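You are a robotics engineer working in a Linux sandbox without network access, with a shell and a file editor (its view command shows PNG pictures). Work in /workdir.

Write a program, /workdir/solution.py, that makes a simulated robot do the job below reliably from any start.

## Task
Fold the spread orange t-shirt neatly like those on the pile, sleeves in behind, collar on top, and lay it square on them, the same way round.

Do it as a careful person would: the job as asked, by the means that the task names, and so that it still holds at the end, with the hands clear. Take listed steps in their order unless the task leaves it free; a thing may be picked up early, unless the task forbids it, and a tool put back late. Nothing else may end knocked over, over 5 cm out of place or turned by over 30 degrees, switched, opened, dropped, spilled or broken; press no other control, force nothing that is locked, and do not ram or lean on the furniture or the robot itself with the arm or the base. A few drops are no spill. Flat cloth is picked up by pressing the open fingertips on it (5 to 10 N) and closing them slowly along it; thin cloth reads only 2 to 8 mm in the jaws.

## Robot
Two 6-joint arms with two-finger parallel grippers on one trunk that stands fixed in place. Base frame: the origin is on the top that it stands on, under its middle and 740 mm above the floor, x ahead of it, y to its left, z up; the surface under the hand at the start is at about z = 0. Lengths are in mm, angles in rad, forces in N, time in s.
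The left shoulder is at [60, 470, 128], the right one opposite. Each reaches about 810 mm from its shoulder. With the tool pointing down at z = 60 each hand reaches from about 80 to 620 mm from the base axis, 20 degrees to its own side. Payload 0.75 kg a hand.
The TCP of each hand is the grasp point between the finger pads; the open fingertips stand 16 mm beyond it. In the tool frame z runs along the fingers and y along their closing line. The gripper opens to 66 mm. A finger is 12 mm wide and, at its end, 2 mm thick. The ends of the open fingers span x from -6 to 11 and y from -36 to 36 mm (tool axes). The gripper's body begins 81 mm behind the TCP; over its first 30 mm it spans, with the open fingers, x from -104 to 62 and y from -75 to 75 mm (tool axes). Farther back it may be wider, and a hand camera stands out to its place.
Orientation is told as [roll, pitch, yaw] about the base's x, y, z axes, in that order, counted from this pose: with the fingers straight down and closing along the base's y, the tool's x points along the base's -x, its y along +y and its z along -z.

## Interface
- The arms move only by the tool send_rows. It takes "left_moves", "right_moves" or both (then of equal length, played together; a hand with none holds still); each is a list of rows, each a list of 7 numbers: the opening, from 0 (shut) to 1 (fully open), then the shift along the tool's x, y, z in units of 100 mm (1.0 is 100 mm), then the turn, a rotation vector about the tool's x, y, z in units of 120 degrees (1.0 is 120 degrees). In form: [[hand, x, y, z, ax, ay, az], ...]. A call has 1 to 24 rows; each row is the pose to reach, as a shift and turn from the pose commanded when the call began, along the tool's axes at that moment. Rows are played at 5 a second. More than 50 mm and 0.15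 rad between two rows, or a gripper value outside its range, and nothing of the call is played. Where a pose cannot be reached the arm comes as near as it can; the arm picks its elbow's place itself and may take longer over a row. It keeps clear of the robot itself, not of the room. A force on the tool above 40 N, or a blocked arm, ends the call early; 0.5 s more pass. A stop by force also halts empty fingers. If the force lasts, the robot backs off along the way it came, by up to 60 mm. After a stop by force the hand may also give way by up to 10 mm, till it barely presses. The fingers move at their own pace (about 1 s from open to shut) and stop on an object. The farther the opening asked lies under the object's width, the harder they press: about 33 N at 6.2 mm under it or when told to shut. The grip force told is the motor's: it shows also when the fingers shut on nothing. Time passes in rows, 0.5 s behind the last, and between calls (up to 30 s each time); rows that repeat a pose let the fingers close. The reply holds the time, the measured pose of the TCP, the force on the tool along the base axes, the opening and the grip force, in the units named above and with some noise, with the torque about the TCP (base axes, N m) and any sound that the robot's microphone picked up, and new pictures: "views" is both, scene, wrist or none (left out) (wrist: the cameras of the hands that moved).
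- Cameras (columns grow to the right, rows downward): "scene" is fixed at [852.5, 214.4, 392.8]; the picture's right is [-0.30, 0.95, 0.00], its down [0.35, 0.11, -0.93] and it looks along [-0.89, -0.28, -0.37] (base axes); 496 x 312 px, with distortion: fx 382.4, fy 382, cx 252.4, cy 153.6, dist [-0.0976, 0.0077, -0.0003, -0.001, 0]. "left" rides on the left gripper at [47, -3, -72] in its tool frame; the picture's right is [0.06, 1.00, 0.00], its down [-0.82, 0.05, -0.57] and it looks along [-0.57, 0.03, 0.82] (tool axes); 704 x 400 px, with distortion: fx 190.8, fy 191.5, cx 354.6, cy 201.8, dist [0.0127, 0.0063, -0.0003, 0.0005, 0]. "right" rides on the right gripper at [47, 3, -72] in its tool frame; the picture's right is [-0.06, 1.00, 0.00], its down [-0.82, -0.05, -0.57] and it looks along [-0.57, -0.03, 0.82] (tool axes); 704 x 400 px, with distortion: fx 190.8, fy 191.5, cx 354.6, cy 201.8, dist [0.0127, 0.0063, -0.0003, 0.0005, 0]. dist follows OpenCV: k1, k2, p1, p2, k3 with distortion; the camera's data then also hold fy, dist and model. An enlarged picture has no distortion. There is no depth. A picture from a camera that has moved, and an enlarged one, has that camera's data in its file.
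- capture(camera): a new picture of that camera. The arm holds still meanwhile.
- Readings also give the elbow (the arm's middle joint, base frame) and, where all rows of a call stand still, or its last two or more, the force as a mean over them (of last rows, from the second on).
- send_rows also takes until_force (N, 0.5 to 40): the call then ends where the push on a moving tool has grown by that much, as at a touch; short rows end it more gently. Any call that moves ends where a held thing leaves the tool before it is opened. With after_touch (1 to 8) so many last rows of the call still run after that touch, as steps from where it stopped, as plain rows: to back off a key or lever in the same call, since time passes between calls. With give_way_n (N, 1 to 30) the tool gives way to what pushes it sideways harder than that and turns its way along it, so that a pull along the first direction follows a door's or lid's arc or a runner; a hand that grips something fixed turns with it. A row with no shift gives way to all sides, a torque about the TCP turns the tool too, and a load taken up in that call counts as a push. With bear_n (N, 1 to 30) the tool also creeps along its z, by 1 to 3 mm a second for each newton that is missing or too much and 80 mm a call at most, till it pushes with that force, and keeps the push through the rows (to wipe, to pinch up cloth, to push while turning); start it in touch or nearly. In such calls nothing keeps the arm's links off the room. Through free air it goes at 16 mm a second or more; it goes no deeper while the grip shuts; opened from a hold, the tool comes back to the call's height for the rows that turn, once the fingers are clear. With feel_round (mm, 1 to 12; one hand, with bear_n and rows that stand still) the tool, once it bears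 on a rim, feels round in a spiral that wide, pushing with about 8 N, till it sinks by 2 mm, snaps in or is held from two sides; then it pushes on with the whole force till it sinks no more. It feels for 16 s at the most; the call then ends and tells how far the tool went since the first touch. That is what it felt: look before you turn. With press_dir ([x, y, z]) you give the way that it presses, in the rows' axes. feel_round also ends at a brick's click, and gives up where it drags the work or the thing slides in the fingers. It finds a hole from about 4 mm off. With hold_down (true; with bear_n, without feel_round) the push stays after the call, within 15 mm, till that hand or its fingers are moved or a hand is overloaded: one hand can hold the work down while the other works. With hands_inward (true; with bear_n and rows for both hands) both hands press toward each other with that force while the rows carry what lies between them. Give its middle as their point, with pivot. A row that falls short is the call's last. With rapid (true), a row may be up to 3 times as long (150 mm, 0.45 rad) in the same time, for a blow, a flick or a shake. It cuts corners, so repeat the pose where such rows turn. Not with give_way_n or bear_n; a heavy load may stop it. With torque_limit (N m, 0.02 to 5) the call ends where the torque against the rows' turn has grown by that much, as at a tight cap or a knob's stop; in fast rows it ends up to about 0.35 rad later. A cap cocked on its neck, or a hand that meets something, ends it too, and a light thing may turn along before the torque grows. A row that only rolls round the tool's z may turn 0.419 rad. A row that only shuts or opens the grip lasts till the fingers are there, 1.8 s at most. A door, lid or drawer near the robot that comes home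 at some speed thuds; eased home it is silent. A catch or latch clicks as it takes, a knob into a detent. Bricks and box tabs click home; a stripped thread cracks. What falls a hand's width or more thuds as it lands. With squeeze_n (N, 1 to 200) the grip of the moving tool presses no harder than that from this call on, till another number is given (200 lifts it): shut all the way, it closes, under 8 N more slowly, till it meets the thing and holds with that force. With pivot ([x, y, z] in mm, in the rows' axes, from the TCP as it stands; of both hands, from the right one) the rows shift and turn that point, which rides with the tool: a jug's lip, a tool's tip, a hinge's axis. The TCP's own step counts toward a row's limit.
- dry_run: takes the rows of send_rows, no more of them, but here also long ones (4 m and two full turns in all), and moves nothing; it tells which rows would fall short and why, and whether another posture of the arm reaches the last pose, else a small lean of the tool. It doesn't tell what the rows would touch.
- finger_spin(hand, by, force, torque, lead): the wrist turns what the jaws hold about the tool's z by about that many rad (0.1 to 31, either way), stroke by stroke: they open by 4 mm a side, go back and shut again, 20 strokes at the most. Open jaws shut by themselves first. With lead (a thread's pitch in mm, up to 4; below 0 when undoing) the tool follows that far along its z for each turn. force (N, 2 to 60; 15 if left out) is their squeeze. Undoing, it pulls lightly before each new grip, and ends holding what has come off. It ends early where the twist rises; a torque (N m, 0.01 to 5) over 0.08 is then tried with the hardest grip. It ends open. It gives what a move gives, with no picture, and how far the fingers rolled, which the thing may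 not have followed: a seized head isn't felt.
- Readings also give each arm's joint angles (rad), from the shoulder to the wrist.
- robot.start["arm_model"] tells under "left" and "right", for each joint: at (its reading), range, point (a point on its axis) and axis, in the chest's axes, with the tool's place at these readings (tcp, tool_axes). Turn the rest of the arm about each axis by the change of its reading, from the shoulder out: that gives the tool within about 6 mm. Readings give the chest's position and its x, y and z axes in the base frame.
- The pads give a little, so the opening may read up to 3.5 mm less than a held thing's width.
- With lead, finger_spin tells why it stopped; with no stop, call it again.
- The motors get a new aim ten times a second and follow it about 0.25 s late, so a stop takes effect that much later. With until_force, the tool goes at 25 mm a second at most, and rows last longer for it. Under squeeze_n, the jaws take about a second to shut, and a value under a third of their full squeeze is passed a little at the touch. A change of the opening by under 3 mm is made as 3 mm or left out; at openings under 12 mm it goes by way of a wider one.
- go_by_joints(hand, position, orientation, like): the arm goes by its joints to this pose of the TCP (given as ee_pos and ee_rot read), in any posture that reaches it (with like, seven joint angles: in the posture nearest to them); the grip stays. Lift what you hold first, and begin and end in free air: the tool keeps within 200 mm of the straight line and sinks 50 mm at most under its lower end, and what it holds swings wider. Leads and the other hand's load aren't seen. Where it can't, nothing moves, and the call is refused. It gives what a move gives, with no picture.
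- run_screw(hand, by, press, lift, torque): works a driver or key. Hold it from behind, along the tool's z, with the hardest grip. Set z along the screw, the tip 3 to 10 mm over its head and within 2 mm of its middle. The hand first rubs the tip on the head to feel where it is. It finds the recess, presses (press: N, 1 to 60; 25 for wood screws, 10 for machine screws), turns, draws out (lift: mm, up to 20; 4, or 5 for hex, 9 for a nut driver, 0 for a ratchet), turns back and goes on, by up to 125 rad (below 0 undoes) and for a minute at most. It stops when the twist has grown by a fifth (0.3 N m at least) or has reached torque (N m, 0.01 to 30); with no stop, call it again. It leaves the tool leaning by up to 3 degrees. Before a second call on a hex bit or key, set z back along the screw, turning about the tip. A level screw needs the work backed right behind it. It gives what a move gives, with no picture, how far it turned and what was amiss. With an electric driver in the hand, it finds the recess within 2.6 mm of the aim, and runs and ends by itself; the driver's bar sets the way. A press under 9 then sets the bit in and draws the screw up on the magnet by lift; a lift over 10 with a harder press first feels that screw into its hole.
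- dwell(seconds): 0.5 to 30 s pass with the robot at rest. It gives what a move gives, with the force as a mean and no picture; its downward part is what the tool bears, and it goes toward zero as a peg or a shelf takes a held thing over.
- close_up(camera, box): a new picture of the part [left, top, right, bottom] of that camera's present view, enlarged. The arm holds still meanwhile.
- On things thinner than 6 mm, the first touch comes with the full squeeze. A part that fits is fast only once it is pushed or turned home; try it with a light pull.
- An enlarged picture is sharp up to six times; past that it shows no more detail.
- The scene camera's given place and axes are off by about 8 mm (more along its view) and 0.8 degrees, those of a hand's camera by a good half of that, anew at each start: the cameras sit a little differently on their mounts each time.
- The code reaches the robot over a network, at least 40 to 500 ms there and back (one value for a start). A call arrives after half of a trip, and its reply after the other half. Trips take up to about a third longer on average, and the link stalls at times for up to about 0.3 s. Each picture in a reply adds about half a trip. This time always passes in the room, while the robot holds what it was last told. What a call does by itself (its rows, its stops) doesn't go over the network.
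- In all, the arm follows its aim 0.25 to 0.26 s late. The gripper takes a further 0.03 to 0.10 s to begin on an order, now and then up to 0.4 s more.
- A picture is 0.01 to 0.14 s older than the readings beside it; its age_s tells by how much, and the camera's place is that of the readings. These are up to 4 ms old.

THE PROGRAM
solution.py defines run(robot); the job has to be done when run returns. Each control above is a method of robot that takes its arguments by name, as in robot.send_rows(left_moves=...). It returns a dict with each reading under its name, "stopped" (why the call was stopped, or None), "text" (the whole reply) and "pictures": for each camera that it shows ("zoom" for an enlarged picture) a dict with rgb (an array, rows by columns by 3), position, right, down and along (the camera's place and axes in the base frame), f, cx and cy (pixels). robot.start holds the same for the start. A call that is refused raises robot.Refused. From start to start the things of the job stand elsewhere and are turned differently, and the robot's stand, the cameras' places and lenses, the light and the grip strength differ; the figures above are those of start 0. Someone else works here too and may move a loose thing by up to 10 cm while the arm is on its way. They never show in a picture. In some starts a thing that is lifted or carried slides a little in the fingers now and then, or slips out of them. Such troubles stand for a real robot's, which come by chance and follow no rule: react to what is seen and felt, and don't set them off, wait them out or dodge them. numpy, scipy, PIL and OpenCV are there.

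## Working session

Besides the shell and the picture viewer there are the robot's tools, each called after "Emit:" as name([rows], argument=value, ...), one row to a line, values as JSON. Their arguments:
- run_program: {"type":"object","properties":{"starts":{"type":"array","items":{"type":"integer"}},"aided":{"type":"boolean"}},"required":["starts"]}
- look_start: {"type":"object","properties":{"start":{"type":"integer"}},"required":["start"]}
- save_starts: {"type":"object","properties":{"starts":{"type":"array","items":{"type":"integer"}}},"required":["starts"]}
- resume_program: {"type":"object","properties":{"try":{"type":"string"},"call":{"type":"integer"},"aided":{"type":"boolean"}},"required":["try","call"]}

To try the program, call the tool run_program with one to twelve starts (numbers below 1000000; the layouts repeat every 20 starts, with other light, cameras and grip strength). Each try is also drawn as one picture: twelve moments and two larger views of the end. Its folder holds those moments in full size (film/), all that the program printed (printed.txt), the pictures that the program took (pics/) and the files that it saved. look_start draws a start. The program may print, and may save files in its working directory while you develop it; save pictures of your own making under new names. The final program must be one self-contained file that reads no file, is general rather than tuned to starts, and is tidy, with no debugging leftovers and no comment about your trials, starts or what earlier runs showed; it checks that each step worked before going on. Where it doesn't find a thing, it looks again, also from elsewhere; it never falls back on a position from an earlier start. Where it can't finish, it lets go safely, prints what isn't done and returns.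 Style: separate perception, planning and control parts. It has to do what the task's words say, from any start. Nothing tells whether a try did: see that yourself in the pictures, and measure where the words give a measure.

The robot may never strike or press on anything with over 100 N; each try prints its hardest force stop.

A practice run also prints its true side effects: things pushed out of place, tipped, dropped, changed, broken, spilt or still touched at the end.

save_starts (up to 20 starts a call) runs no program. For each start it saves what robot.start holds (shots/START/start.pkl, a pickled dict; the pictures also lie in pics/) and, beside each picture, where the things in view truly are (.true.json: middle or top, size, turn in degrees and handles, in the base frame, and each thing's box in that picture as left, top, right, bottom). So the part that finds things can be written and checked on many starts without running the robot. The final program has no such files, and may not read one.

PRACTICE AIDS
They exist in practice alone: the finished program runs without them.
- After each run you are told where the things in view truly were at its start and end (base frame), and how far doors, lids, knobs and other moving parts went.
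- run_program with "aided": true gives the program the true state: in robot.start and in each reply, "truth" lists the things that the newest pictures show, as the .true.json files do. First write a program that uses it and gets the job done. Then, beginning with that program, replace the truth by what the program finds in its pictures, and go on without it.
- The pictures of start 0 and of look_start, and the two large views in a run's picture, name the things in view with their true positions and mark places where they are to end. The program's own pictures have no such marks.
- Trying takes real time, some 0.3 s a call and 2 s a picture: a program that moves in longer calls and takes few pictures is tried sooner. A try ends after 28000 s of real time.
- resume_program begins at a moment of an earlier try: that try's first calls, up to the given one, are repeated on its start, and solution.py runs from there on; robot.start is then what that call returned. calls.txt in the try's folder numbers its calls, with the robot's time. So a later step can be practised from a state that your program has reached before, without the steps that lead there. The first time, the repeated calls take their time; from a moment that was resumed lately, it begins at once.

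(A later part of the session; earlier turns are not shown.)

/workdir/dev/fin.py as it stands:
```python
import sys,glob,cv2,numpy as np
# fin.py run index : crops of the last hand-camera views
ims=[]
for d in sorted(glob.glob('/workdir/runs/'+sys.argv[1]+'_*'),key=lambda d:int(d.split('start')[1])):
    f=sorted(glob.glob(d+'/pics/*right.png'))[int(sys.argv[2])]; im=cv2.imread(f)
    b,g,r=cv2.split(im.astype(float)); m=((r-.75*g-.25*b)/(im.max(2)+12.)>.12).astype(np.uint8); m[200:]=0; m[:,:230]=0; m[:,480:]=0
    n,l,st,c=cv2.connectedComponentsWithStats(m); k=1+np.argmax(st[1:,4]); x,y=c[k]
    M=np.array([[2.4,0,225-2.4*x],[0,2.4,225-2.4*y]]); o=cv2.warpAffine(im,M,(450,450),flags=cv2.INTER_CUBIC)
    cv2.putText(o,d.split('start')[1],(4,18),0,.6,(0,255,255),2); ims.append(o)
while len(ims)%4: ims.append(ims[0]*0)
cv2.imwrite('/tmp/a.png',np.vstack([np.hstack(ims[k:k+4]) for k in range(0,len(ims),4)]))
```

```bash
cd /workdir && cmp dev/main.py solution.py && echo same && python3 dev/fin.py 053 -2; ls runs | tail -15; cat runs/053_start324/printed.txt; cat runs/053_start324/calls.txt | cut -c1-160
```

```text
same
052_start15
052_start17
052_start18
053_start312
053_start313
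053_start314
053_start315
053_start316
053_start317
053_start318
053_start319
053_start320
053_start324
053_start326
053_start327
The shirt lies folded on the pile.
1 3.9 s send_rows
2 7.0 s send_rows
3 10.3 s send_rows
4 14.8 s send_rows
5 18.4 s send_rows
6 21.9 s send_rows
7 24.6 s send_rows
8 31.2 s send_rows
9 34.8 s send_rows
10 39.3 s send_rows
11 43.0 s send_rows
12 47.3 s send_rows
13 51.9 s send_rows
14 56.4 s send_rows
15 59.8 s send_rows
16 61.6 s send_rows
17 67.0 s send_rows
18 68.3 s send_rows
19 72.3 s send_rows
20 76.2 s send_rows
21 79.9 s send_rows
22 84.5 s send_rows
23 89.0 s send_rows
24 92.4 s send_rows
25 94.1 s send_rows
26 97.7 s send_rows
27 99.7 s send_rows
28 101.5 s send_rows
29 104.0 s send_rows
30 107.5 s send_rows
31 110.5 s send_rows
32 114.3 s send_rows
33 116.6 s send_rows
34 120.2 s send_rows
35 122.2 s send_rows
36 123.9 s send_rows
37 126.5 s send_rows
38 129.9 s send_rows
39 132.9 s send_rows
40 137.5 s send_rows
41 142.0 s send_rows
42 146.6 s send_rows
43 151.0 s send_rows
44 154.2 s send_rows
45 155.9 s send_rows
46 161.7 s send_rows
47 163.0 s send_rows
48 164.4 s send_rows
49 168.4 s send_rows
50 172.5 s send_rows
51 174.9 s send_rows
52 178.5 s send_rows
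53 180.6 s send_rows
54 182.4 s send_rows
55 185.1 s send_rows
56 188.6 s send_rows
57 193.2 s send_rows
58 197.7 s send_rows
59 201.8 s send_rows
60 206.4 s send_rows
61 210.3 s send_rows
62 212.3 s send_rows
63 215.9 s send_rows
64 217.4 s send_rows
65 220.6 s send_rows
66 225.1 s send_rows
67 229.2 s send_rows
68 233.7 s send_rows
69 238.0 s send_rows
70 241.3 s send_rows
71 245.7 s send_rows
72 249.9 s send_rows
73 254.3 s send_rows
74 258.4 s send_rows
75 260.2 s send_rows
76 263.8 s send_rows
77 265.8 s send_rows
78 267.6 s send_rows
79 271.9 s send_rows
80 274.7 s send_rows
81 277.7 s send_rows
82 282.2 s send_rows
83 286.1 s send_rows
84 287.9 s send_rows
85 289.3 s send_rows
86 290.7 s send_rows
87 292.6 s send_rows
88 294.0 s send_rows
89 295.4 s send_rows
90 297.1 s send_rows
91 298.6 s send_rows
92 300.6 s send_rows
93 302.4 s send_rows
94 303.7 s send_rows
95 305.1 s send_rows
96 306.8 s send_rows
97 308.2 s send_rows
98 309.6 s send_rows
99 311.4 s send_rows
100 312.7 s send_rows
101 315.7 s send_rows
102 320.2 s send_rows
```

View /tmp/a.png

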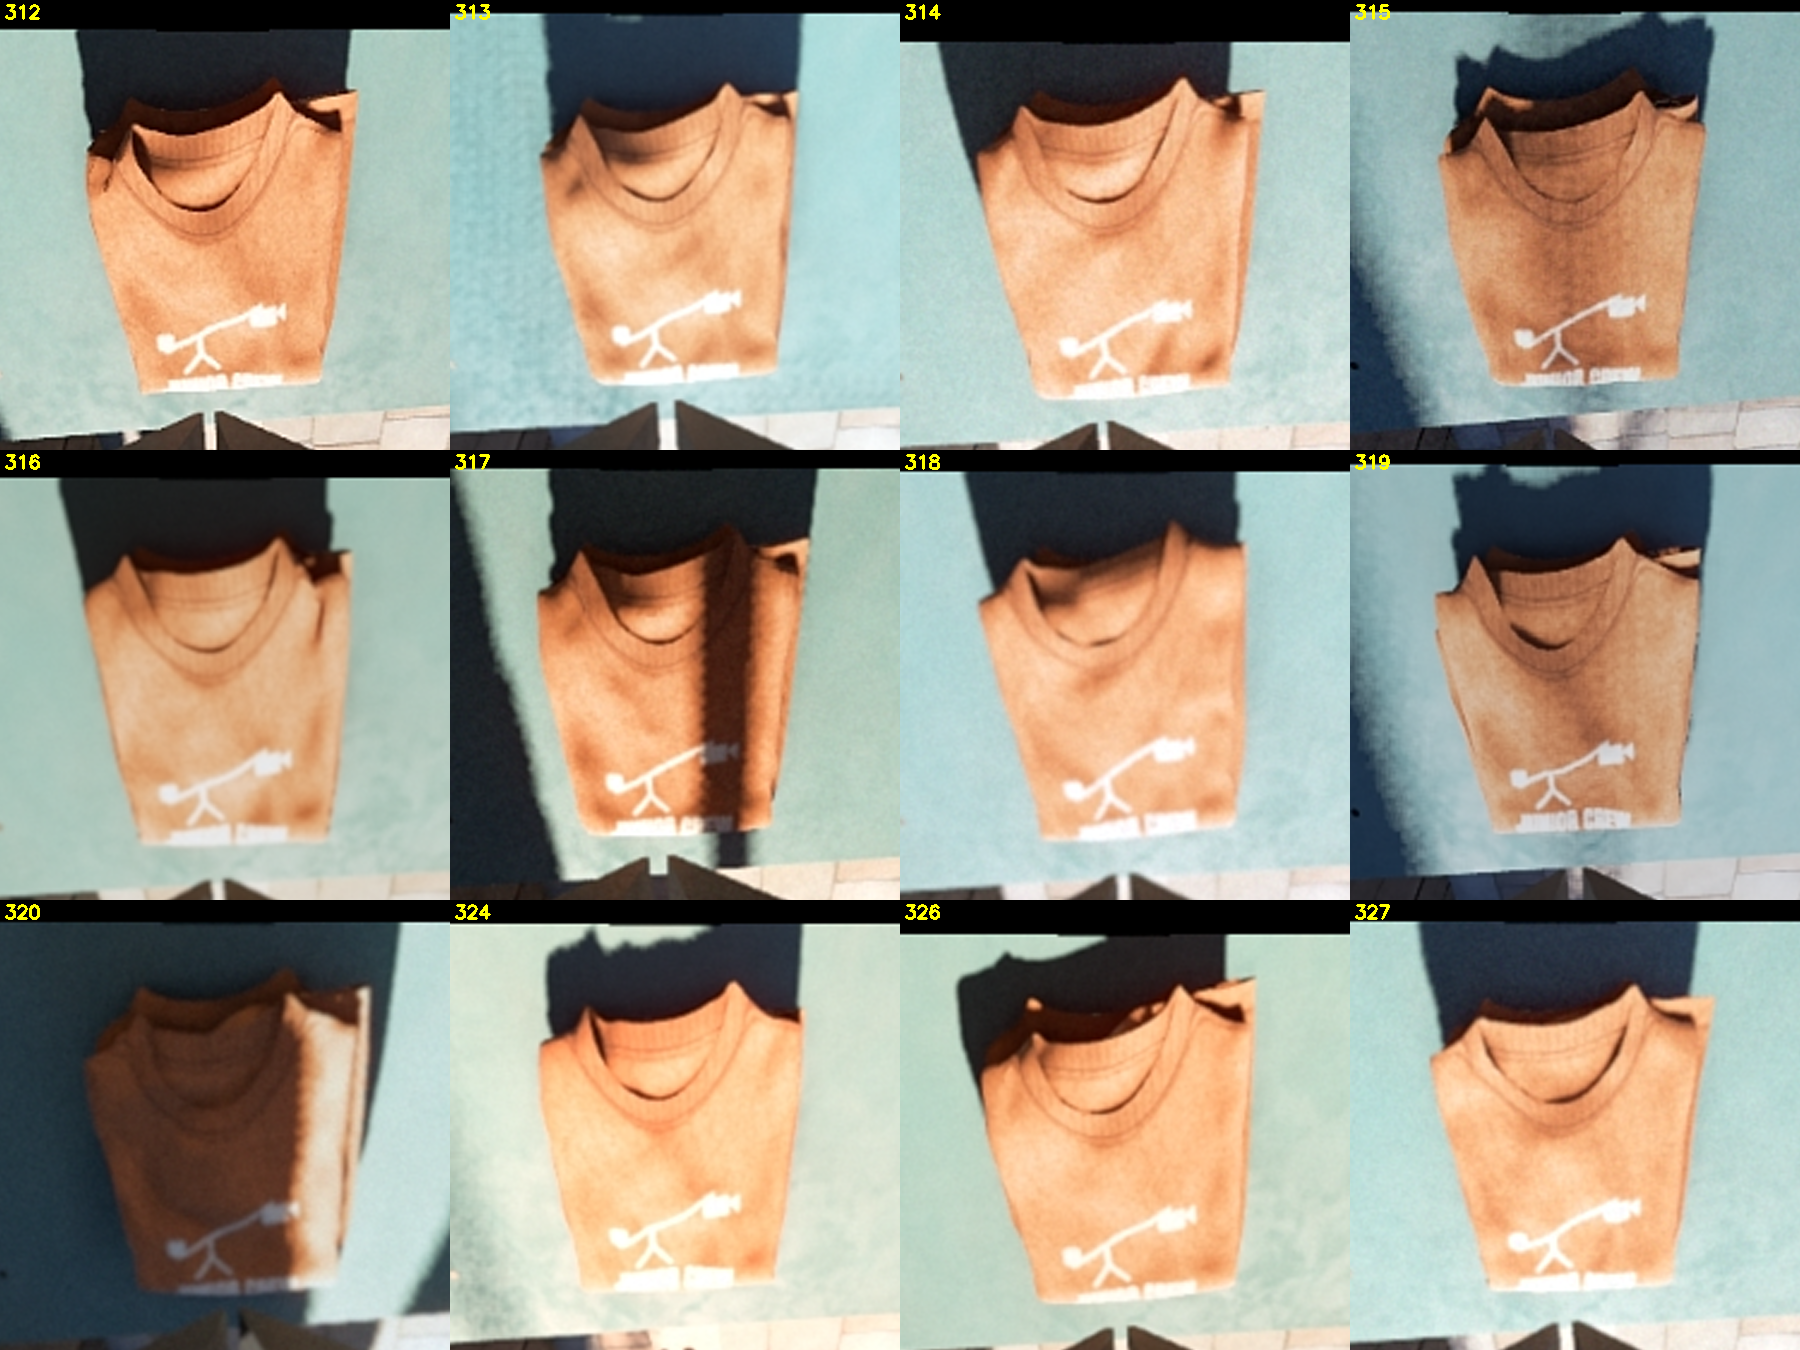

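```bash
cd /workdir && wc -l solution.py && sed -n 1,420p solution.py
```

```text
1053 solution.py
"""Fold the spread t-shirt like those on the pile and lay it square on them.

The shirt lies back up. It is slid round so that both hands reach each side, the sides
and sleeves are folded in, and the collar half is folded over the hem half. The packet,
now face up, is slid beside the pile, drawn onto it by its side and patted flat.

Lengths are in mm, angles in rad and places in the base frame.
"""
from collections import namedtuple
from contextlib import suppress
from itertools import repeat

import cv2
import numpy as np
from scipy.ndimage import map_coordinates
from scipy.optimize import least_squares
from scipy.spatial.transform import Rotation

SIDE = {"left": 1, "right": -1}
UP = np.array([0.0, 0.0, 1.0])
FINGERS_DOWN = np.diag([-1.0, 1.0, -1.0])
TCP_TO_TIP = 16.0
FULL_OPENING = 66.0
TOLERANCE = 25.0     # how far the packet's size and place may differ from the pile's
SIZE_ERROR = 10.0    # how far a size taken from pictures may be off


class Trouble(Exception):
    """A step did not work out."""


class OutOfReach(Trouble):
    """No posture of the arms can carry out a plan."""


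class CutShort(Trouble):
    """A move ended before its last row."""


def attempts(failure, count=4):
    """Count the tries at a step, and give up when they are spent."""
    yield from range(count)
    raise Trouble(failure)


# ======================================================================== geometry

def turn_by(vector):
    return cv2.Rodrigues(np.asarray(vector, float))[0]


def turn_between(a, b):
    """Rotation vector, in the axes a, that turns them into the axes b."""
    return Rotation.from_matrix(a.T @ b).as_rotvec()


def wrap(angle):
    return (angle + np.pi) % (2 * np.pi) - np.pi


def heading(direction):
    return np.arctan2(direction[1], direction[0])


def at_height(xy, z=0.0):
    return np.array([xy[0], xy[1], z], float)


def tool_axes(yaw, pitch=0.0, lean=(0.0, 0.0)):
    """Fingers down, pitched about their closing line, then leant to point toward `lean`."""
    return (turn_by([lean[1], -lean[0], 0]) @ turn_by(yaw * UP) @ FINGERS_DOWN
            @ turn_by([0, -pitch, 0]))


class Pose(namedtuple("Pose", "tip axes")):
    """The point between the fingertips, and the tool's axes as columns."""

    def shifted(self, by):
        return Pose(self.tip + by, self.axes)

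    def toward(self, other, share):
        return Pose(self.tip + share * (other.tip - self.tip),
                    self.axes @ turn_by(share * turn_between(self.axes, other.axes)))

    def rows_to(self, other, step):
        shift = other.tip - self.tip - TCP_TO_TIP * (other.axes - self.axes)[:, 2]
        turn = turn_between(self.axes, other.axes)
        return 1 + int(max(np.linalg.norm(shift) / step, np.linalg.norm(turn) * 330 / step))


class Frame:
    """A shirt's place on the table: u runs from the neck to the hem, v across."""

    def __init__(self, origin, angle):
        self.origin, self.angle = np.asarray(origin, float), angle
        self.u = np.array([np.cos(angle), np.sin(angle)])
        self.v = np.array([-self.u[1], self.u[0]])

    @classmethod
    def placing(cls, local, point, angle):
        """The frame at this angle that has its point `local` at `point`."""
        return cls(point - cls((0, 0), angle).world(local), angle)

    def world(self, local):
        return self.origin + np.asarray(local, float) @ np.array([self.u, self.v])

    def local(self, world):
        return (np.asarray(world, float) - self.origin) @ np.array([self.u, self.v]).T


class Arm:
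    """One arm's kinematics, with the errors of its joint readings and camera mount."""

    USUAL_ERRORS = np.r_[np.radians([0, 0.5, -0.35, 0, -0.7, 0]), np.zeros(6)]
    ERROR_SPREAD = np.r_[np.radians([0.8, 0.4, 0.5, 2, 1.6, 2]), [5] * 3, np.radians([0.5] * 3)]

    def __init__(self, model, chest):
        self.shoulder, elbow, wrist = np.array(model["point"])[[1, 3, 5]] + chest
        self.upper = np.linalg.norm(elbow - self.shoulder)
        self.fore = np.linalg.norm(wrist - elbow)
        self.hand = np.linalg.norm(np.array(model["tcp"]) + chest - wrist) + TCP_TO_TIP
        self.errors = self.USUAL_ERRORS

    def forward(self, joints):
        waist, shoulder, elbow, roll, bend, spin = joints
        upper = turn_by(waist * UP) @ turn_by([0, shoulder, 0])
        fore = upper @ turn_by([0, elbow, 0])
        axes = fore @ turn_by(roll * UP) @ turn_by([0, bend, 0]) @ turn_by(spin * UP)
        return Pose(self.shoulder + (self.upper * upper + self.fore * fore + self.hand * axes) @ UP, axes)

    def inverse(self, pose):
        wrist = pose.tip - self.hand * pose.axes[:, 2] - self.shoulder
        a, b = self.upper, self.fore
        elbow = np.arccos(np.clip((wrist @ wrist - a * a - b * b) / (2 * a * b), -1, 1))
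        shoulder = (np.arctan2(np.hypot(*wrist[:2]), wrist[2])
                    - np.arctan2(b * np.sin(elbow), a + b * np.cos(elbow)))
        rest = (turn_by(heading(wrist) * UP) @ turn_by([0, shoulder + elbow, 0])).T @ pose.axes
        return np.array([heading(wrist), shoulder, elbow, heading(rest[:, 2]),
                         np.arccos(np.clip(rest[2, 2], -1, 1)), np.arctan2(rest[2, 1], -rest[2, 0])])

    def reaches(self, pose):
        """Whether the pose keeps off the joints' ends, a stretched arm or wrist and the trunk."""
        motor = pose.tip + np.array([(-104, -30, -127), (-104, 30, -127)]) @ pose.axes.T
        _, shoulder, elbow, roll, bend, spin = self.inverse(pose) - self.errors[:6]
        return (shoulder < 1.36 and 0.4 < elbow < 2.8 and 0.25 < bend < 2.12
                and max(abs(roll), abs(spin)) < 2.95 and np.hypot(*motor.T[:2]).min() > 50)


# ====================================================================== perception

# Proportions of half a t-shirt: neck, collar, shoulder, sleeve, armpit and hem.
HALF_SHIRT = np.array([(0, 0), (-4, 29), (-16, 54), (-4, 68), (31, 154), (96, 264),
                       (190, 204), (173, 167), (436, 166), (436, 0)], float)
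# Half of what the fingers hide from a hand camera, in tangents of the viewing angle.
SHUT_FINGERS = np.array([(0.18, -0.3), (0.65, -0.04), (1.1, 0.04), (1.3, 1.2)])
OPEN_FINGERS = np.array([(0.14, 0.8), (0.14, -0.33), (0.5, -0.33), (2, -0.2), (2, 1.2)])
MAP_CORNER, MAP_SIZE = np.array([-60.0, -600.0]), np.array([800.0, 1200.0])


class Shape(namedtuple("Shape", "half folded width length height")):
    """A shirt with the sides in `folded` (-1, 1) turned in to `width`, cut to `length`."""

    @property
    def top(self):
        return self.half[:, 0].min()

    @property
    def middle(self):
        return np.array([self.top + self.length / 2, 0])

    @property
    def size(self):
        return np.array([self.length, self.width])

    @property
    def is_packet(self):
        return self.length < 0.7 * np.ptp(self.half[:, 0])

    def side_in(self, side, width):
        return self._replace(folded=self.folded + (side,), width=width, height=self.height + 3)

    def halved(self):
        """Folded in half, the hem fills out the slope of the shoulders."""
        half = self.half.copy()
        half[:6, 0] = np.minimum(half[:6, 0], self.top + 11)
        return self._replace(half=half, length=self.length / 2 - 7, height=2.7 * self.height)

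    def outline(self):
        end, edge = self.top + self.length, self.width / 2
        shoulder = np.interp(edge, self.half[3:6, 1], self.half[3:6, 0])
        spread = np.vstack([self.half[:-2], (end, self.half[-2, 1])])
        folded = np.vstack([self.half[:4], (shoulder, edge), (end - 8, edge), (end, edge - 16)])
        first, second = (folded if side in self.folded else spread for side in (1, -1))
        return np.vstack([first, second[:0:-1] * [1, -1]])


class Garment(namedtuple("Garment", "shape frame contour")):
    """A shirt or a pile as seen: the fitted shape, its place and the real contour in it."""

    @property
    def centre(self):
        return self.frame.world(self.shape.middle)

    @property
    def border(self):
        return self.frame.world(self.contour)

    def lies_at(self, centre, angle, within, within_angle):
        return np.linalg.norm(self.centre - centre) < within and abs(wrap(angle - self.frame.angle)) < within_angle

    def side_at(self, u, side):
        """How far the cloth reaches to one side at this distance from the neck."""
        away = np.abs(self.contour[:, 0] - u)
        return np.max(side * self.contour[away < away.min() + 8, 1])

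    def misfit(self):
        """How far the contour strays from the fitted shape."""
        return np.percentile(np.abs(outline_distance(self.contour, self.shape.outline())), 98)


class View:
    """A hand camera's picture, sorted into orange cloth (1), table (-1) and unknown (0)."""

    def __init__(self, arm, reading, picture, shut):
        self.arm, self.joints = arm, arm.inverse(reading)
        self.mount = Pose(reading.axes.T @ (picture["position"] - reading.tip),
                          reading.axes.T @ np.array([picture[k] for k in ("right", "down", "along")]).T)
        self.focus = np.array([picture["f"], picture.get("fy", picture["f"])])
        self.centre = np.array([picture["cx"], picture["cy"]])
        self.lens = np.array(picture.get("dist", np.zeros(5)), float)

        rgb = cv2.GaussianBlur(np.asarray(picture["rgb"], np.float32), (0, 0), 0.8)
        red, green, blue = rgb.transpose(2, 0, 1)
        orange = red - 0.75 * green - 0.25 * blue
        warmth = orange / (rgb.max(axis=2) + 12)
        # The cloth tints deep shadows, and all colours pale as they get brighter.
        cloth = warmth > np.interp(green, [25, 45, 100, 200, 230, 255], [0.4, 0.26, 0.22, 0.1, 0.06, 0.01])
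        table = warmth < np.interp(green, [170, 255], [-0.03, -0.003])
        half = SHUT_FINGERS if shut else OPEN_FINGERS
        fingers = np.vstack([half, half[::-1] * [-1, 1]]) * self.focus + self.centre
        clear = cv2.fillPoly(np.ones_like(orange), [fingers.astype(np.int32)], 0)
        self.kind = clear * cloth - clear * table
        edge, outward = self._edge_pixels(orange, red, clear)
        self.edge_rays = self._rays(np.vstack([edge, edge + outward]))

    def _edge_pixels(self, orange, red, clear):
        """Pixels where the cloth ends, and the way out of it at each."""
        slope = np.dstack([cv2.Sobel(orange, cv2.CV_32F, *axis) for axis in ((1, 0), (0, 1))])
        rows, columns = np.argwhere(cv2.Canny(*cv2.split(np.int16(slope)), 30, 45, L2gradient=True))[::3].T
        pixels, outward = np.c_[columns, rows], -slope[rows, columns]
        outward /= np.linalg.norm(outward, axis=1, keepdims=True)
        steps = np.arange(-4, 4.1, 0.5)
        across = (pixels[:, None] + outward[:, None] * steps[:, None]).T[::-1]
        orange, red, clear, kind = (map_coordinates(layer, across, order=1)
                                    for layer in (orange, red, clear, self.kind))
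        inside, outside = orange[:3].mean(axis=0), orange[-3:].mean(axis=0)
        share = np.clip((orange - outside) / np.maximum(inside - outside, 1), 0, 1)
        edge = pixels + outward * (share.sum(axis=0) - len(steps) / 2)[:, None] / 2
        # A white print outshines the cloth beside it, which the table does not.
        on_table = (kind[-2] < -0.5) & (red[-2] < red[1] + 2)
        on_shadow = (inside > 50) & (outside < 0.33 * inside) & (red[-2] < 0.6 * red[1]) & (clear[-2] > 0.5)
        keep = (kind[1] > 0.5) & (inside > 12) & (on_table | on_shadow)
        return edge[keep], outward[keep]

    def _stretch(self, tangents):
        square = np.minimum((tangents ** 2).sum(axis=-1, keepdims=True), 8)
        return 1 + self.lens[0] * square + self.lens[1] * square ** 2

    def _rays(self, pixels):
        seen = tangents = (pixels - self.centre) / self.focus
        for _ in range(12):
            tangents = seen / self._stretch(tangents)
        return np.c_[tangents, np.ones(len(pixels))]

    def camera(self):
        tool = self.arm.forward(self.joints + self.arm.errors[:6])
        return (tool.tip + tool.axes @ (self.mount.tip + self.arm.errors[6:9]),
                tool.axes @ turn_by(self.arm.errors[9:]) @ self.mount.axes)

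    def edges_at(self, z):
        """The cloth's edge points if they lie at height z, and their outward directions."""
        place, axes = self.camera()
        rays = self.edge_rays @ axes.T
        edge, beyond = np.vsplit(place[:2] + rays[:, :2] * (z - place[2]) / np.minimum(rays[:, 2:], -0.05), 2)
        return edge, (beyond - edge) / (np.linalg.norm(beyond - edge, axis=1, keepdims=True) + 1e-9)

    def map_at(self, z, cell):
        """What the picture shows of the level z, as a map indexed [y, x]."""
        place, axes = self.camera()
        x, y = np.meshgrid(*(np.arange(a, a + b, cell) for a, b in zip(MAP_CORNER, MAP_SIZE)))
        seen = (np.dstack([x, y, np.full_like(x, z)]) - place) @ axes
        tangents = seen[..., :2] / np.maximum(seen[..., 2:], 1)
        pixels = (tangents * self._stretch(tangents) * self.focus + self.centre).astype(np.float32)
        steep = np.hypot(x - place[0], y - place[1]) < 2 * (place[2] - z)
        return cv2.remap(self.kind, pixels, None, cv2.INTER_NEAREST) * steep


def outline_distance(points, outline, outward=None):
    """Distance of points outside (+) or inside (-) an outline, from sides facing their way."""
    sides = np.roll(outline, -1, axis=0) - outline
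    lengths = np.linalg.norm(sides, axis=1) + 1e-9
    along = sides / lengths[:, None]
    normals = along[:, ::-1] * [-1, 1]
    across = points @ normals.T - (outline * normals).sum(axis=1)
    ahead = points @ along.T - (outline * along).sum(axis=1)
    distance = np.hypot(across, ahead - np.clip(ahead, 0, lengths))
    if outward is not None:
        distance = distance + 200 * np.maximum(0.6 - outward @ normals.T, 0)
    nearest = np.arange(len(points)), distance.argmin(axis=1)
    return np.copysign(distance[nearest], across[nearest])


def edge_misses(views, shape, frame):
    """How far each edge ray passes from the garment, taken as a slab of the shape's height."""
    misses = []
    for z in {2.5, shape.height}:
        points, outward = (np.vstack(part) for part in zip(*(view.edges_at(z) for view in views)))
        misses.append(outline_distance(points, frame.world(shape.outline()), outward))
    return np.min(misses, axis=0)


def robust_fit(misses, count, scales):
    """Unknowns, each in units of its expected spread, that bring most misses to zero."""
    unknowns = np.zeros(count)
    for scale in scales:
        def cost(x):
            miss = misses(x)
            return np.r_[miss / np.sqrt(1 + (miss / scale) ** 2) / 2, x]
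        unknowns = least_squares(cost, unknowns, max_nfev=12, ftol=1e-4).x
    return unknowns


def search(views, shape, near=None, other=None, cell=5.0):
    """The frame in which the shape best covers cloth with table round it, and a score up to 1.

    The search may be kept near a frame. Cloth where the other garment lies counts less.
    """
    seen = np.sign(sum(view.map_at(shape.height / 2, cell) for view in views)).astype(np.float32)
    if other:
        seen[fill(other.border, cell) > 0] *= 0.35
    outline = shape.outline() - shape.middle
    radius = int(np.linalg.norm(outline, axis=1).max() / cell) + 8
    rows, columns = np.indices(seen.shape)
    places = MAP_CORNER + cell * np.dstack([columns, rows])
    allowed = np.linalg.norm(places - near.world(shape.middle), axis=2) < 140 if near else 1
    angles = near.angle + np.arange(-0.6, 0.61, 0.1) if near else np.arange(-np.pi, np.pi, 0.1)
    best = (None, -np.inf)
    for angle in angles:
        inside = np.zeros((2 * radius + 1,) * 2, np.float32)
        cv2.fillPoly(inside, [np.rint(Frame((0, 0), angle).world(outline) / cell + radius).astype(np.int32)], 1)
        border = cv2.dilate(inside, cv2.getStructuringElement(cv2.MORPH_ELLIPSE, (13, 13))) - inside
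        pattern = (inside / inside.sum() - border / border.sum()) / 2
        score = cv2.filter2D(seen, -1, pattern, borderType=cv2.BORDER_CONSTANT) * allowed
        if score.max() > best[1]:
            best = (Frame.placing(shape.middle, places.reshape(-1, 2)[score.argmax()], angle), score.max())
    return best


def calibrate(views, arms, frame):
    """Fit the arms' errors and the spread shirt's outline to many views of it.

    Returns the shape, its frame and the share of each view's nearby edges that agree.
    """
    def apply(x):
        for arm, errors in zip(arms, x[:24].reshape(2, 12)):
            arm.errors = Arm.USUAL_ERRORS + errors * Arm.ERROR_SPREAD
        half = HALF_SHIRT * (1 + 0.04 * x[27:29])
        half[1:-1] += 2 * x[29:].reshape(-1, 2)
        return spread_shape(half), Frame(frame.origin + 40 * x[24:26], frame.angle + 0.15 * x[26])

    found = robust_fit(lambda x: edge_misses(views, *apply(x)), 25 + HALF_SHIRT.size, (35, 15, 6, 2))
    shape, frame = apply(found)
    misses = [np.abs(edge_misses([view], shape, frame)) for view in views]
    return shape, frame, np.array([(np.sum(m < 3) + 1) / (np.sum(m < 40) + 5) for m in misses])


def spread_shape(half):
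    return Shape(half, (), 2 * half[-2, 1], np.ptp(half[:, 0]), 2.5)


def measure(views, shape, frame, give):
    """Fit a garment's place, letting its width, length and height give by about so much."""
    centre = frame.world(shape.middle)

    def apply(x):
        width, length, height = np.array(shape[2:]) + x[3:] * give
        sized = shape._replace(width=width, length=length, height=height)
        return sized, Frame.placing(sized.middle, centre + 30 * x[:2], frame.angle + 0.15 * x[2])

    fitted = apply(robust_fit(lambda x: edge_misses(views, *apply(x)), 6, (25, 10)))
    return Garment(*fitted, contour_of(views, *fitted))


def measure_either_way(views, shape, frame, give):
    """Like measure, but the outline also decides at which end the collar lies."""
    centre = frame.world(shape.middle)
    fits = [measure(views, shape, Frame.placing(shape.middle, centre, frame.angle + turn), give)
            for turn in (0, np.pi)]
    return min(fits, key=lambda fit: np.minimum(edge_misses(views, fit.shape, fit.frame) ** 2, 100).sum())


def tell_from_pile(seen, packet, pile):
    """A packet partly on the pile shows as one patch with it; place it by its drooping overhang."""
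    offset = pile.frame.local(seen.centre)[1]
    overhang = abs(offset) + (seen.shape.width - pile.shape.width) / 2
    if not TOLERANCE < overhang < packet.width:
        return seen
    droop = np.interp(overhang / packet.width, [0, 0.55, 1], [0, pile.shape.height, 0])
    centre = seen.centre + (np.copysign(overhang + droop, offset) - offset) * pile.frame.v
    frame = Frame.placing(packet.middle, centre, seen.frame.angle)
    return Garment(packet, frame, frame.local(seen.border))


def contour_of(views, shape, frame, cell=2.0):
    """The border, in the frame, of the patch of cloth that lies there."""
    maps = np.array([view.map_at(shape.height / 2, cell) for view in views])
    cloth = ((maps.max(axis=0) > 0) & (maps.min(axis=0) >= 0)).astype(np.uint8)
    expected = fill(frame.world(shape.outline()), cell)
    cloth |= expected & (maps.min(axis=0) >= 0)
    cloth = cv2.morphologyEx(cloth, cv2.MORPH_OPEN, np.ones((3, 3), np.uint8))
```

```bash
cd /workdir && sed -n 420,760p solution.py
```

```text
    cloth = cv2.morphologyEx(cloth, cv2.MORPH_OPEN, np.ones((3, 3), np.uint8))
    patches = cv2.connectedComponents(cloth, connectivity=4)[1]
    overlap = np.bincount(patches[(expected & cloth) > 0], minlength=1)
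    if not overlap.any():
        raise Trouble("no cloth is seen where it should lie")
    border = cv2.findContours((patches == overlap.argmax()).astype(np.uint8),
                              cv2.RETR_EXTERNAL, cv2.CHAIN_APPROX_NONE)[0][0]
    return frame.local(MAP_CORNER + cell * border[:, 0])


def fill(polygon, cell):
    """A map that is 1 inside the polygon."""
    inside = np.zeros(np.ceil(MAP_SIZE[::-1] / cell).astype(int), np.uint8)
    return cv2.fillPoly(inside, [np.rint((polygon - MAP_CORNER) / cell).astype(np.int32)], 1)


def still_there(views, garments, cell=4.0):
    """Whether close views show cloth just inside the garments' borders and table just outside."""
    def band(region):
        depth = cell * cv2.distanceTransform(region, cv2.DIST_L2, 3)
        return (depth > 15) & (depth < 32)

    inside = np.max([fill(garment.border, cell) for garment in garments], axis=0)
    wrong = 0
    for view in views:
        place, seen, hidden = view.camera()[0], view.map_at(0, cell), inside.copy()
        for garment in garments:
            enlarged = place[2] / max(place[2] - 2 * garment.shape.height, 20)
            hidden |= fill(place[:2] + (garment.border - place[:2]) * enlarged, cell)
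        wrong += np.sum(seen[band(inside)] < 0) + np.sum(seen[band(1 - hidden)] > 0)
    return wrong < 25


# ======================================================================== planning

# Where the shirt has to lie for both hands to reach its sides, and then its two ends.
ACROSS_AT, ACROSS = np.array([320.0, 60.0]), -np.pi / 2
LENGTHWISE_AT, LENGTHWISE = np.array([328.0, 4.0]), np.pi

HOVER = 70.0         # height from which the fingers come down
PILE_GAP = 62.0      # room for a finger between the packet and the pile
ROUNDING = 10.0      # how far a pile's top stands above its rounded outline
OVERLAP = 0.0        # how far past the hem the collar is carried, as it springs back
DRAW_SLACK = 24.0    # how far a pinched side gives before the packet follows
DRAW_SKEW = 10.0     # how far drawing shifts the packet's upper half on the lower
BALANCE = 11.0       # how far the packet's weight lies from its middle toward the fold
PRESSED = 8.0        # the packet's thickness under a light touch

# A pinch: its opening, its force on the table, the least gap that shows it has the cloth,
# and the opening that lets go.
Pinch = namedtuple("Pinch", "opening force least_gap release")
SIDE_PINCH = Pinch(43, 5, 0.9, 32)
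SHOULDER_PINCH = Pinch(54, 8, 1.5, 32)
PACKET_PINCH = Pinch(55, 8, 4.6, 26)

# A fold: its pinch, the tools' least pitch, their lean at its start and end, the height of the arc
# against its half width, the height at its end, the dip after that, and how far the hands pull apart.
Fold = namedtuple("Fold", "pinch pitch leans arch height dip spread")
SIDE_FOLD = Fold(SIDE_PINCH, 0.0, (0.0, 0.95), 0.7, 22, 0, 0)
HALF_FOLD = Fold(SHOULDER_PINCH, 0.5, (-0.1, 0.7), 0.6, 28, 6, 3)

# A slide: the fingers' opening and force, how near its goal the cloth has to get, and choices of
# where to press, best first, in shares of its length and width. Far apart, hands raise no rucks.
Slide = namedtuple("Slide", "opening force within within_angle contacts")
SPREAD_SLIDE = Slide(66, 3, 32, 0.16, [{"left": (0.12, 0.21), "right": (share, -0.39)}
                                       for share in (0.7, 0.66, 0.62, 0.55, 0.45, 0.3)])
STRIP_SLIDE = Slide(53, 4, 20, 0.08, [{"left": (0.22, -0.27), "right": (share, 0.27)} for share in (0.78, 0.68)])
PACKET_SLIDES = {hand: Slide(66, 6, 20, 0.12, [{hand: (0.48, 0.0)}]) for hand in SIDE}


class Carry(namedtuple("Carry", "touch shut path leave")):
    """One hand's poses: coming down open, having shut, carrying the cloth, and leaving it."""

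    def poses(self):
        return [self.touch.shifted(HOVER * UP), self.touch.shifted(-15 * UP), *self.path, *self.leave]


def least_tilt(arm, plan, start=0.0):
    """The smallest tilt with which the arm reaches every pose that plan(tilt) lists."""
    for tilt in np.arange(start, 0.95, 0.05):
        if all(arm.reaches(pose) for pose in plan(tilt)):
            return tilt
    raise OutOfReach("the cloth is out of the arms' reach")


def view_pose(arm, target, yaw, distance, pitch, lean=(0.0, 0.0)):
    """A pose from which the hand camera sees a point of the table above its fingers."""
    outward = (target - arm.shoulder[:2]) / np.linalg.norm(target - arm.shoulder[:2])

    def plan(tilt):
        axes = tool_axes(yaw, pitch, lean + tilt * outward)
        return [Pose(at_height(target) + axes @ [0.14 * distance - 47, 0, 88 - distance], axes)]
    return plan(least_tilt(arm, plan))[0]


def overview(arms, target, turn=0.0):
    """Poses from which both hands look at a place from opposite sides."""
    return {hand: view_pose(arms[hand], target + [0, 70 * side], (turn - 1.5) * side, 430, 0.3)
            for hand, side in SIDE.items()}


def survey_poses(arms, centre):
    """Views of the spread shirt from postures that differ in every joint."""
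    stations = [((-120, 160), 0.9, 260, 0.1, 0.0), ((0, 150), 0.0, 400, 0.1, 0.0),
                ((-60, 110), 1.5, 330, 0.3, 0.45), ((170, 140), 2.1, 260, 0.1, 0.0),
                ((-80, 120), 1.5, 280, 0.35, -0.45), ((0, 50), 1.5, 430, 0.3, 0.0)]
    return [{hand: view_pose(arms[hand], centre + [x, y * side], -yaw * side, distance, pitch, (lean, 0))
             for hand, side in SIDE.items()} for (x, y), yaw, distance, pitch, lean in stations]


def pile_poses(arms, hand, target):
    """Two views of the pile by the hand that reaches it, the other hand out of the way."""
    rest = {other: Pose(np.array([300.0, 250.0 * side, 200.0]), tool_axes(-side))
            for other, side in SIDE.items() if other != hand}
    side = SIDE[hand]
    return [{hand: view_pose(arms[hand], target + [15, 0], 0.0, 480, 0.15), **rest},
            {hand: view_pose(arms[hand], target - [0, 10 * side], -1.5 * side, 420, -0.15, (0.1, 0))}]


def across_place(shirt, pile):
    """Where to lay the shirt across the table so that its hem keeps off the pile."""
    clear = pile.centre[1] + (pile.shape.width + shirt.shape.length) / 2 + 25
    return ACROSS_AT + [0, np.clip(clear - ACROSS_AT[1], 0, 90)]


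def plan_slide(arms, garment, slide, centre, angle):
    """Fingertip paths for the first choice of contacts in reach, and the frame they lead to."""
    turn = np.clip(wrap(angle - garment.frame.angle), -1.8, 1.8)
    for shares in slide.contacts:
        contacts = {hand: garment.shape.size * share for hand, share in shares.items()}
        with suppress(OutOfReach):
            return (slide_paths(arms, garment, contacts, centre - garment.centre, turn),
                    Frame.placing(garment.shape.middle, centre, garment.frame.angle + turn))
    raise OutOfReach("the shirt lies out of the arms' reach")


def slide_paths(arms, garment, contacts, shift, turn):
    """The fingertips keep the cloth taut between them, and go a little too far as they trail."""
    between = np.mean(list(contacts.values()), axis=0)
    shift = shift * (1 + 10 / (np.linalg.norm(shift) + 10))

    def pose(hand, share, pitch):
        frame = Frame.placing(garment.shape.middle, garment.centre + share * shift,
                              garment.frame.angle + share * turn)
        taut = contacts[hand] + 0.03 * min(1, 6 * share) * (contacts[hand] - between)
        return Pose(at_height(frame.world(taut)), tool_axes((share - 0.5) * turn - SIDE[hand] * np.pi / 4, pitch))

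    count = max(4, *(pose(hand, 0, 0).rows_to(pose(hand, 1, 0), 26) for hand in contacts))

    def path(hand, pitch):
        return [pose(hand, share, pitch) for share in np.linspace(0, 1, count + 1)]

    pitch = max(least_tilt(arms[hand], lambda p: [q.shifted(z * UP) for q in path(hand, p) for z in (-15, HOVER)])
                for hand in contacts)
    return {hand: path(hand, pitch) for hand in contacts}


def plan_fold(arms, grips, out, fold):
    """Turn a flap over against the direction `out`. grips: hand -> (point held, its travel)."""
    def carry(hand, first_pitch, last_pitch):
        point, travel = grips[hand]
        apart = np.array([-out[1], out[0]]) * np.sign(out[0]) * SIDE[hand]
        # Much pitch would stretch the wrist at the top of the arc; less lean also avoids the trunk.
        middle_pitch = min((first_pitch + last_pitch) / 2, 0.55)
        leans = fold.leans[0], fold.leans[1] - max(0, last_pitch - 0.6)

        def pose(share):
            xy = point - out * travel * (1 - np.cos(np.pi * share)) / 2 + apart * fold.spread * min(1, 4 * share)
            z = fold.arch * travel / 2 * np.sin(np.pi * share) + fold.height * share
            pitch = np.interp(share, [0, 0.55, 1], [first_pitch, middle_pitch, last_pitch])
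            lean = np.interp(share, [0, 0.85], leans)
            return Pose(at_height(xy, z), tool_axes(heading(-apart), pitch, out * lean))

        # The opened fingers stroke on, which lays the flap's end flat.
        stroke = [pose(1).shifted(at_height(-30 * out, -fold.dip) * share) for share in (0.25, 0.5, 0.75, 1, 1)]
        return Carry(pose(0).shifted(at_height(out * fold.pinch.opening / 2)), pose(0),
                     [pose(share) for share in np.linspace(0, 1, 16)[1:]],
                     stroke + [stroke[-1].shifted(up * UP) for up in (25, 60)])

    first = max(least_tilt(arms[hand], lambda p: carry(hand, p, p).poses()[:3], fold.pitch) for hand in grips)
    last = max(least_tilt(arms[hand], lambda p: carry(hand, first, p).poses()[8:], fold.pitch) for hand in grips)
    return {hand: carry(hand, first, last) for hand in grips}


def side_grips(shirt, side, width):
    """Grips on what still lies open of a side: the sleeve's end and the hem's corner."""
    upper = shirt.contour[shirt.contour[:, 0] < shirt.shape.middle[0]]
    sleeve_u, sleeve_v = upper[np.argmax(side * upper[:, 1])] * [1, side]
    hem_u = shirt.shape.top + shirt.shape.length - 35
    held = {"left": (sleeve_u + 8, sleeve_v - 48, 11), "right": (hem_u, shirt.side_at(hem_u, side) - 33, 1)}
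    return {hand: (shirt.frame.world((u, side * v)), 2 * (v - ease) - width)
            for hand, (u, v, ease) in held.items() if 2 * (v - ease) - width > 20}


def plan_side_fold(arms, shirt, side, width):
    grips = side_grips(shirt, side, width)
    return plan_fold(arms, grips, side * shirt.frame.v, SIDE_FOLD) if grips else {}


def plan_half_fold(arms, strip, pile):
    """Both hands take the shoulders by their edge and lay them over the hem."""
    depth = 48
    u = strip.shape.top + depth
    travel = strip.shape.length + OVERLAP - 2 * depth
    grips = {hand: (strip.frame.world((u, -side * (strip.side_at(u + 20, -side) - 22))), travel)
             for hand, side in SIDE.items()}
    return plan_fold(arms, grips, -strip.frame.u - open_side(pile) * DRAW_SKEW / travel, HALF_FOLD)


def open_side(pile):
    """The direction from the pile to its long side that faces the middle of the table."""
    return pile.frame.v * np.sign(pile.frame.v @ (LENGTHWISE_AT - pile.centre))


def alongside(packet, pile):
    """Where the packet lies ready to be drawn onto the pile."""
    return pile.centre + open_side(pile) * ((pile.shape.width + packet.shape.width) / 2 + PILE_GAP)


def plan_draw(arms, hand, packet, pile, pinch):
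    """Pinch the packet's side, draw it over the pile with the far side trailing, and lay it down.

    It is lifted so high that its corners clear the pile, yet not so steeply that it opens.
    """
    back, reach = open_side(pile), pinch.opening / 2
    inset = packet.shape.width / 2 + 21 - pinch.opening
    start = packet.centre + BALANCE * packet.frame.u - inset * packet.frame.v * np.sign(packet.frame.v @ back)
    end = pile.centre + BALANCE * pile.frame.u - (inset + DRAW_SLACK) * back
    way = (start - end) @ back
    top = pile.shape.height + ROUNDING
    ground = top if (packet.centre - pile.centre) @ back < pile.shape.width + PILE_GAP / 3 else 0.0
    high, low = top + min(78, 20 + 0.4 * way), top + 16
    lifted, over = start - min(35, way / 3) * back, end + min(55, way / 3) * back
    yaw, askew = heading(back) + SIDE[hand] * np.pi / 2, wrap(packet.frame.angle - pile.frame.angle)

    def carry(pitch):
        def pose(xy, z, lean, turn=0.0):
            return Pose(at_height(xy, z), tool_axes(yaw + turn, pitch, lean * back))

        # Leant, the outer finger comes down lower than the inner one and gets under all layers.
        touch = pose(start - back * reach * np.cos(0.3), ground + reach * np.sin(0.3) - 4, 0.3, askew)
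        stages = [pose(start, ground, 0.45, askew), pose(start, (ground + high) / 2, 0.3, askew / 2),
                  pose(lifted, high, 0.15), pose(over, high, 0.15),
                  pose((over + end) / 2, (high + low) / 2, 0.3), pose(end, low, 0.7)]
        path = [a.toward(b, (k + 1) / count)
                for a, b, count in zip(stages, stages[1:], (3, 3, 8, 5, 5)) for k in range(count)]
        leave = [path[-1].shifted(at_height(-away * back, up)) for away, up in ((15, 5), (32, 12), (50, 25), (60, 60))]
        return Carry(touch, stages[0], path, leave)

    return {hand: carry(least_tilt(arms[hand], lambda p: carry(p).poses()))}


def plan_pats(arms, hand, pile):
    """Poses of the open fingertips that press the humps out of a packet lying on the pile."""
    yaw = heading(open_side(pile)) + SIDE[hand] * np.pi / 2
    places = [pile.centre + u * pile.shape.length * pile.frame.u + v * pile.shape.width * open_side(pile)
              for v in (-0.27, 0.25) for u in (-0.27, 0.05, 0.32)]

    def plan(pitch):
        return [Pose(at_height(xy, pile.shape.height + ROUNDING + PRESSED), tool_axes(yaw, pitch)) for xy in places]
    return plan(least_tilt(arms[hand], plan))


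# ========================================================================= control

class Hands:
    """Moves the fingertips to true poses, allowing for the arms' errors and friction."""

    FRICTION_LAG = np.array([0.001, 0.011, 0.010, 0.005, 0.005, 0.0035])

    def __init__(self, robot):
        self.robot, self.reply = robot, robot.start
        chest = np.array(robot.start["chest position"])
        self.arms = {hand: Arm(robot.start["arm_model"][hand], chest) for hand in SIDE}
        self.command = {hand: self.reading(hand) for hand in SIDE}
        self.joints = {hand: self.arms[hand].inverse(self.command[hand]) for hand in SIDE}
        self.lag = {hand: np.zeros(6) for hand in SIDE}
        self.opening = {hand: self.gap(hand) for hand in SIDE}
        self.has_pressed = dict.fromkeys(SIDE, False)

    def reading(self, hand):
        axes = Rotation.from_euler("xyz", self.reply[hand + "_ee_rot"]).as_matrix() @ FINGERS_DOWN
        return Pose(self.reply[hand + "_ee_pos"] + TCP_TO_TIP * axes[:, 2], axes)

    def gap(self, hand):
        return self.reply[hand + "_finger_gap"]

    def holds(self, hand):
        return self.gap(hand) > 0.9

    def pose(self, hand):
        """The true pose that the hand was last sent to."""
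        return self.arms[hand].forward(self.joints[hand] + self.arms[hand].errors[:6])

    def place_on(self, paths):
        """The step of these paths that the hands are nearest to."""
        away = [[np.linalg.norm(pose.tip - self.pose(hand).tip) for pose in path] for hand, path in paths.items()]
        return int(np.sum(away, axis=0).argmin())

    def _command_for(self, hand, pose):
        arm = self.arms[hand]
        joints = arm.inverse(pose) - arm.errors[:6]
        self.lag[hand] = np.clip(self.lag[hand] + (joints - self.joints[hand]) / 2,
                                 -self.FRICTION_LAG, self.FRICTION_LAG)
        self.joints[hand] = joints
        return arm.forward(joints + self.lag[hand])

    def follow(self, paths, openings=repeat(None), press=None, pictures=False):
        """Go through equally long lists of poses, with an opening for each step if given."""
        rows, last = [], self.command
        for opening, *poses in zip(openings, *paths.values()):
            step = {hand: self._command_for(hand, pose) for hand, pose in zip(paths, poses)}
            if opening is not None:
                self.opening.update(dict.fromkeys(paths, opening))
            count = max(last[hand].rows_to(step[hand], 47) for hand in paths)
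            rows += [{hand: (last[hand].toward(step[hand], (i + 1) / count), self.opening[hand]) for hand in paths}
                     for i in range(count)]
            last = step
        for first in range(0, len(rows), 24):
            options = {"views": "wrist"} if pictures and first + 24 >= len(rows) else {}
            if press:
                down = np.mean([-self.command[hand].axes[2] for hand in paths], axis=0)
                options.update(bear_n=press, press_dir=down.tolist())
            self._send(rows[first:first + 24], options)
        for hand in paths:
            if not press:
                self._track_command(hand)
            self.has_pressed[hand] = bool(press)

    def _send(self, rows, options):
        for hand in rows[0]:
            begin = self.command[hand]
            options[hand + "_moves"] = [
                np.r_[np.clip(opening / FULL_OPENING, 0, 1),
                      (begin.axes.T @ (pose.tip - TCP_TO_TIP * pose.axes[:, 2] - begin.tip) + TCP_TO_TIP * UP) / 100,
                      turn_between(begin.axes, pose.axes) / np.radians(120)].tolist()
                for pose, opening in (row[hand] for row in rows)]
        self.reply = self.robot.send_rows(**options)
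        cut_short = self.reply["stopped"] or "out of reach" in self.reply["text"]
        for hand, (pose, _) in rows[-1].items():
            self.command[hand] = self.reading(hand) if cut_short else pose
```

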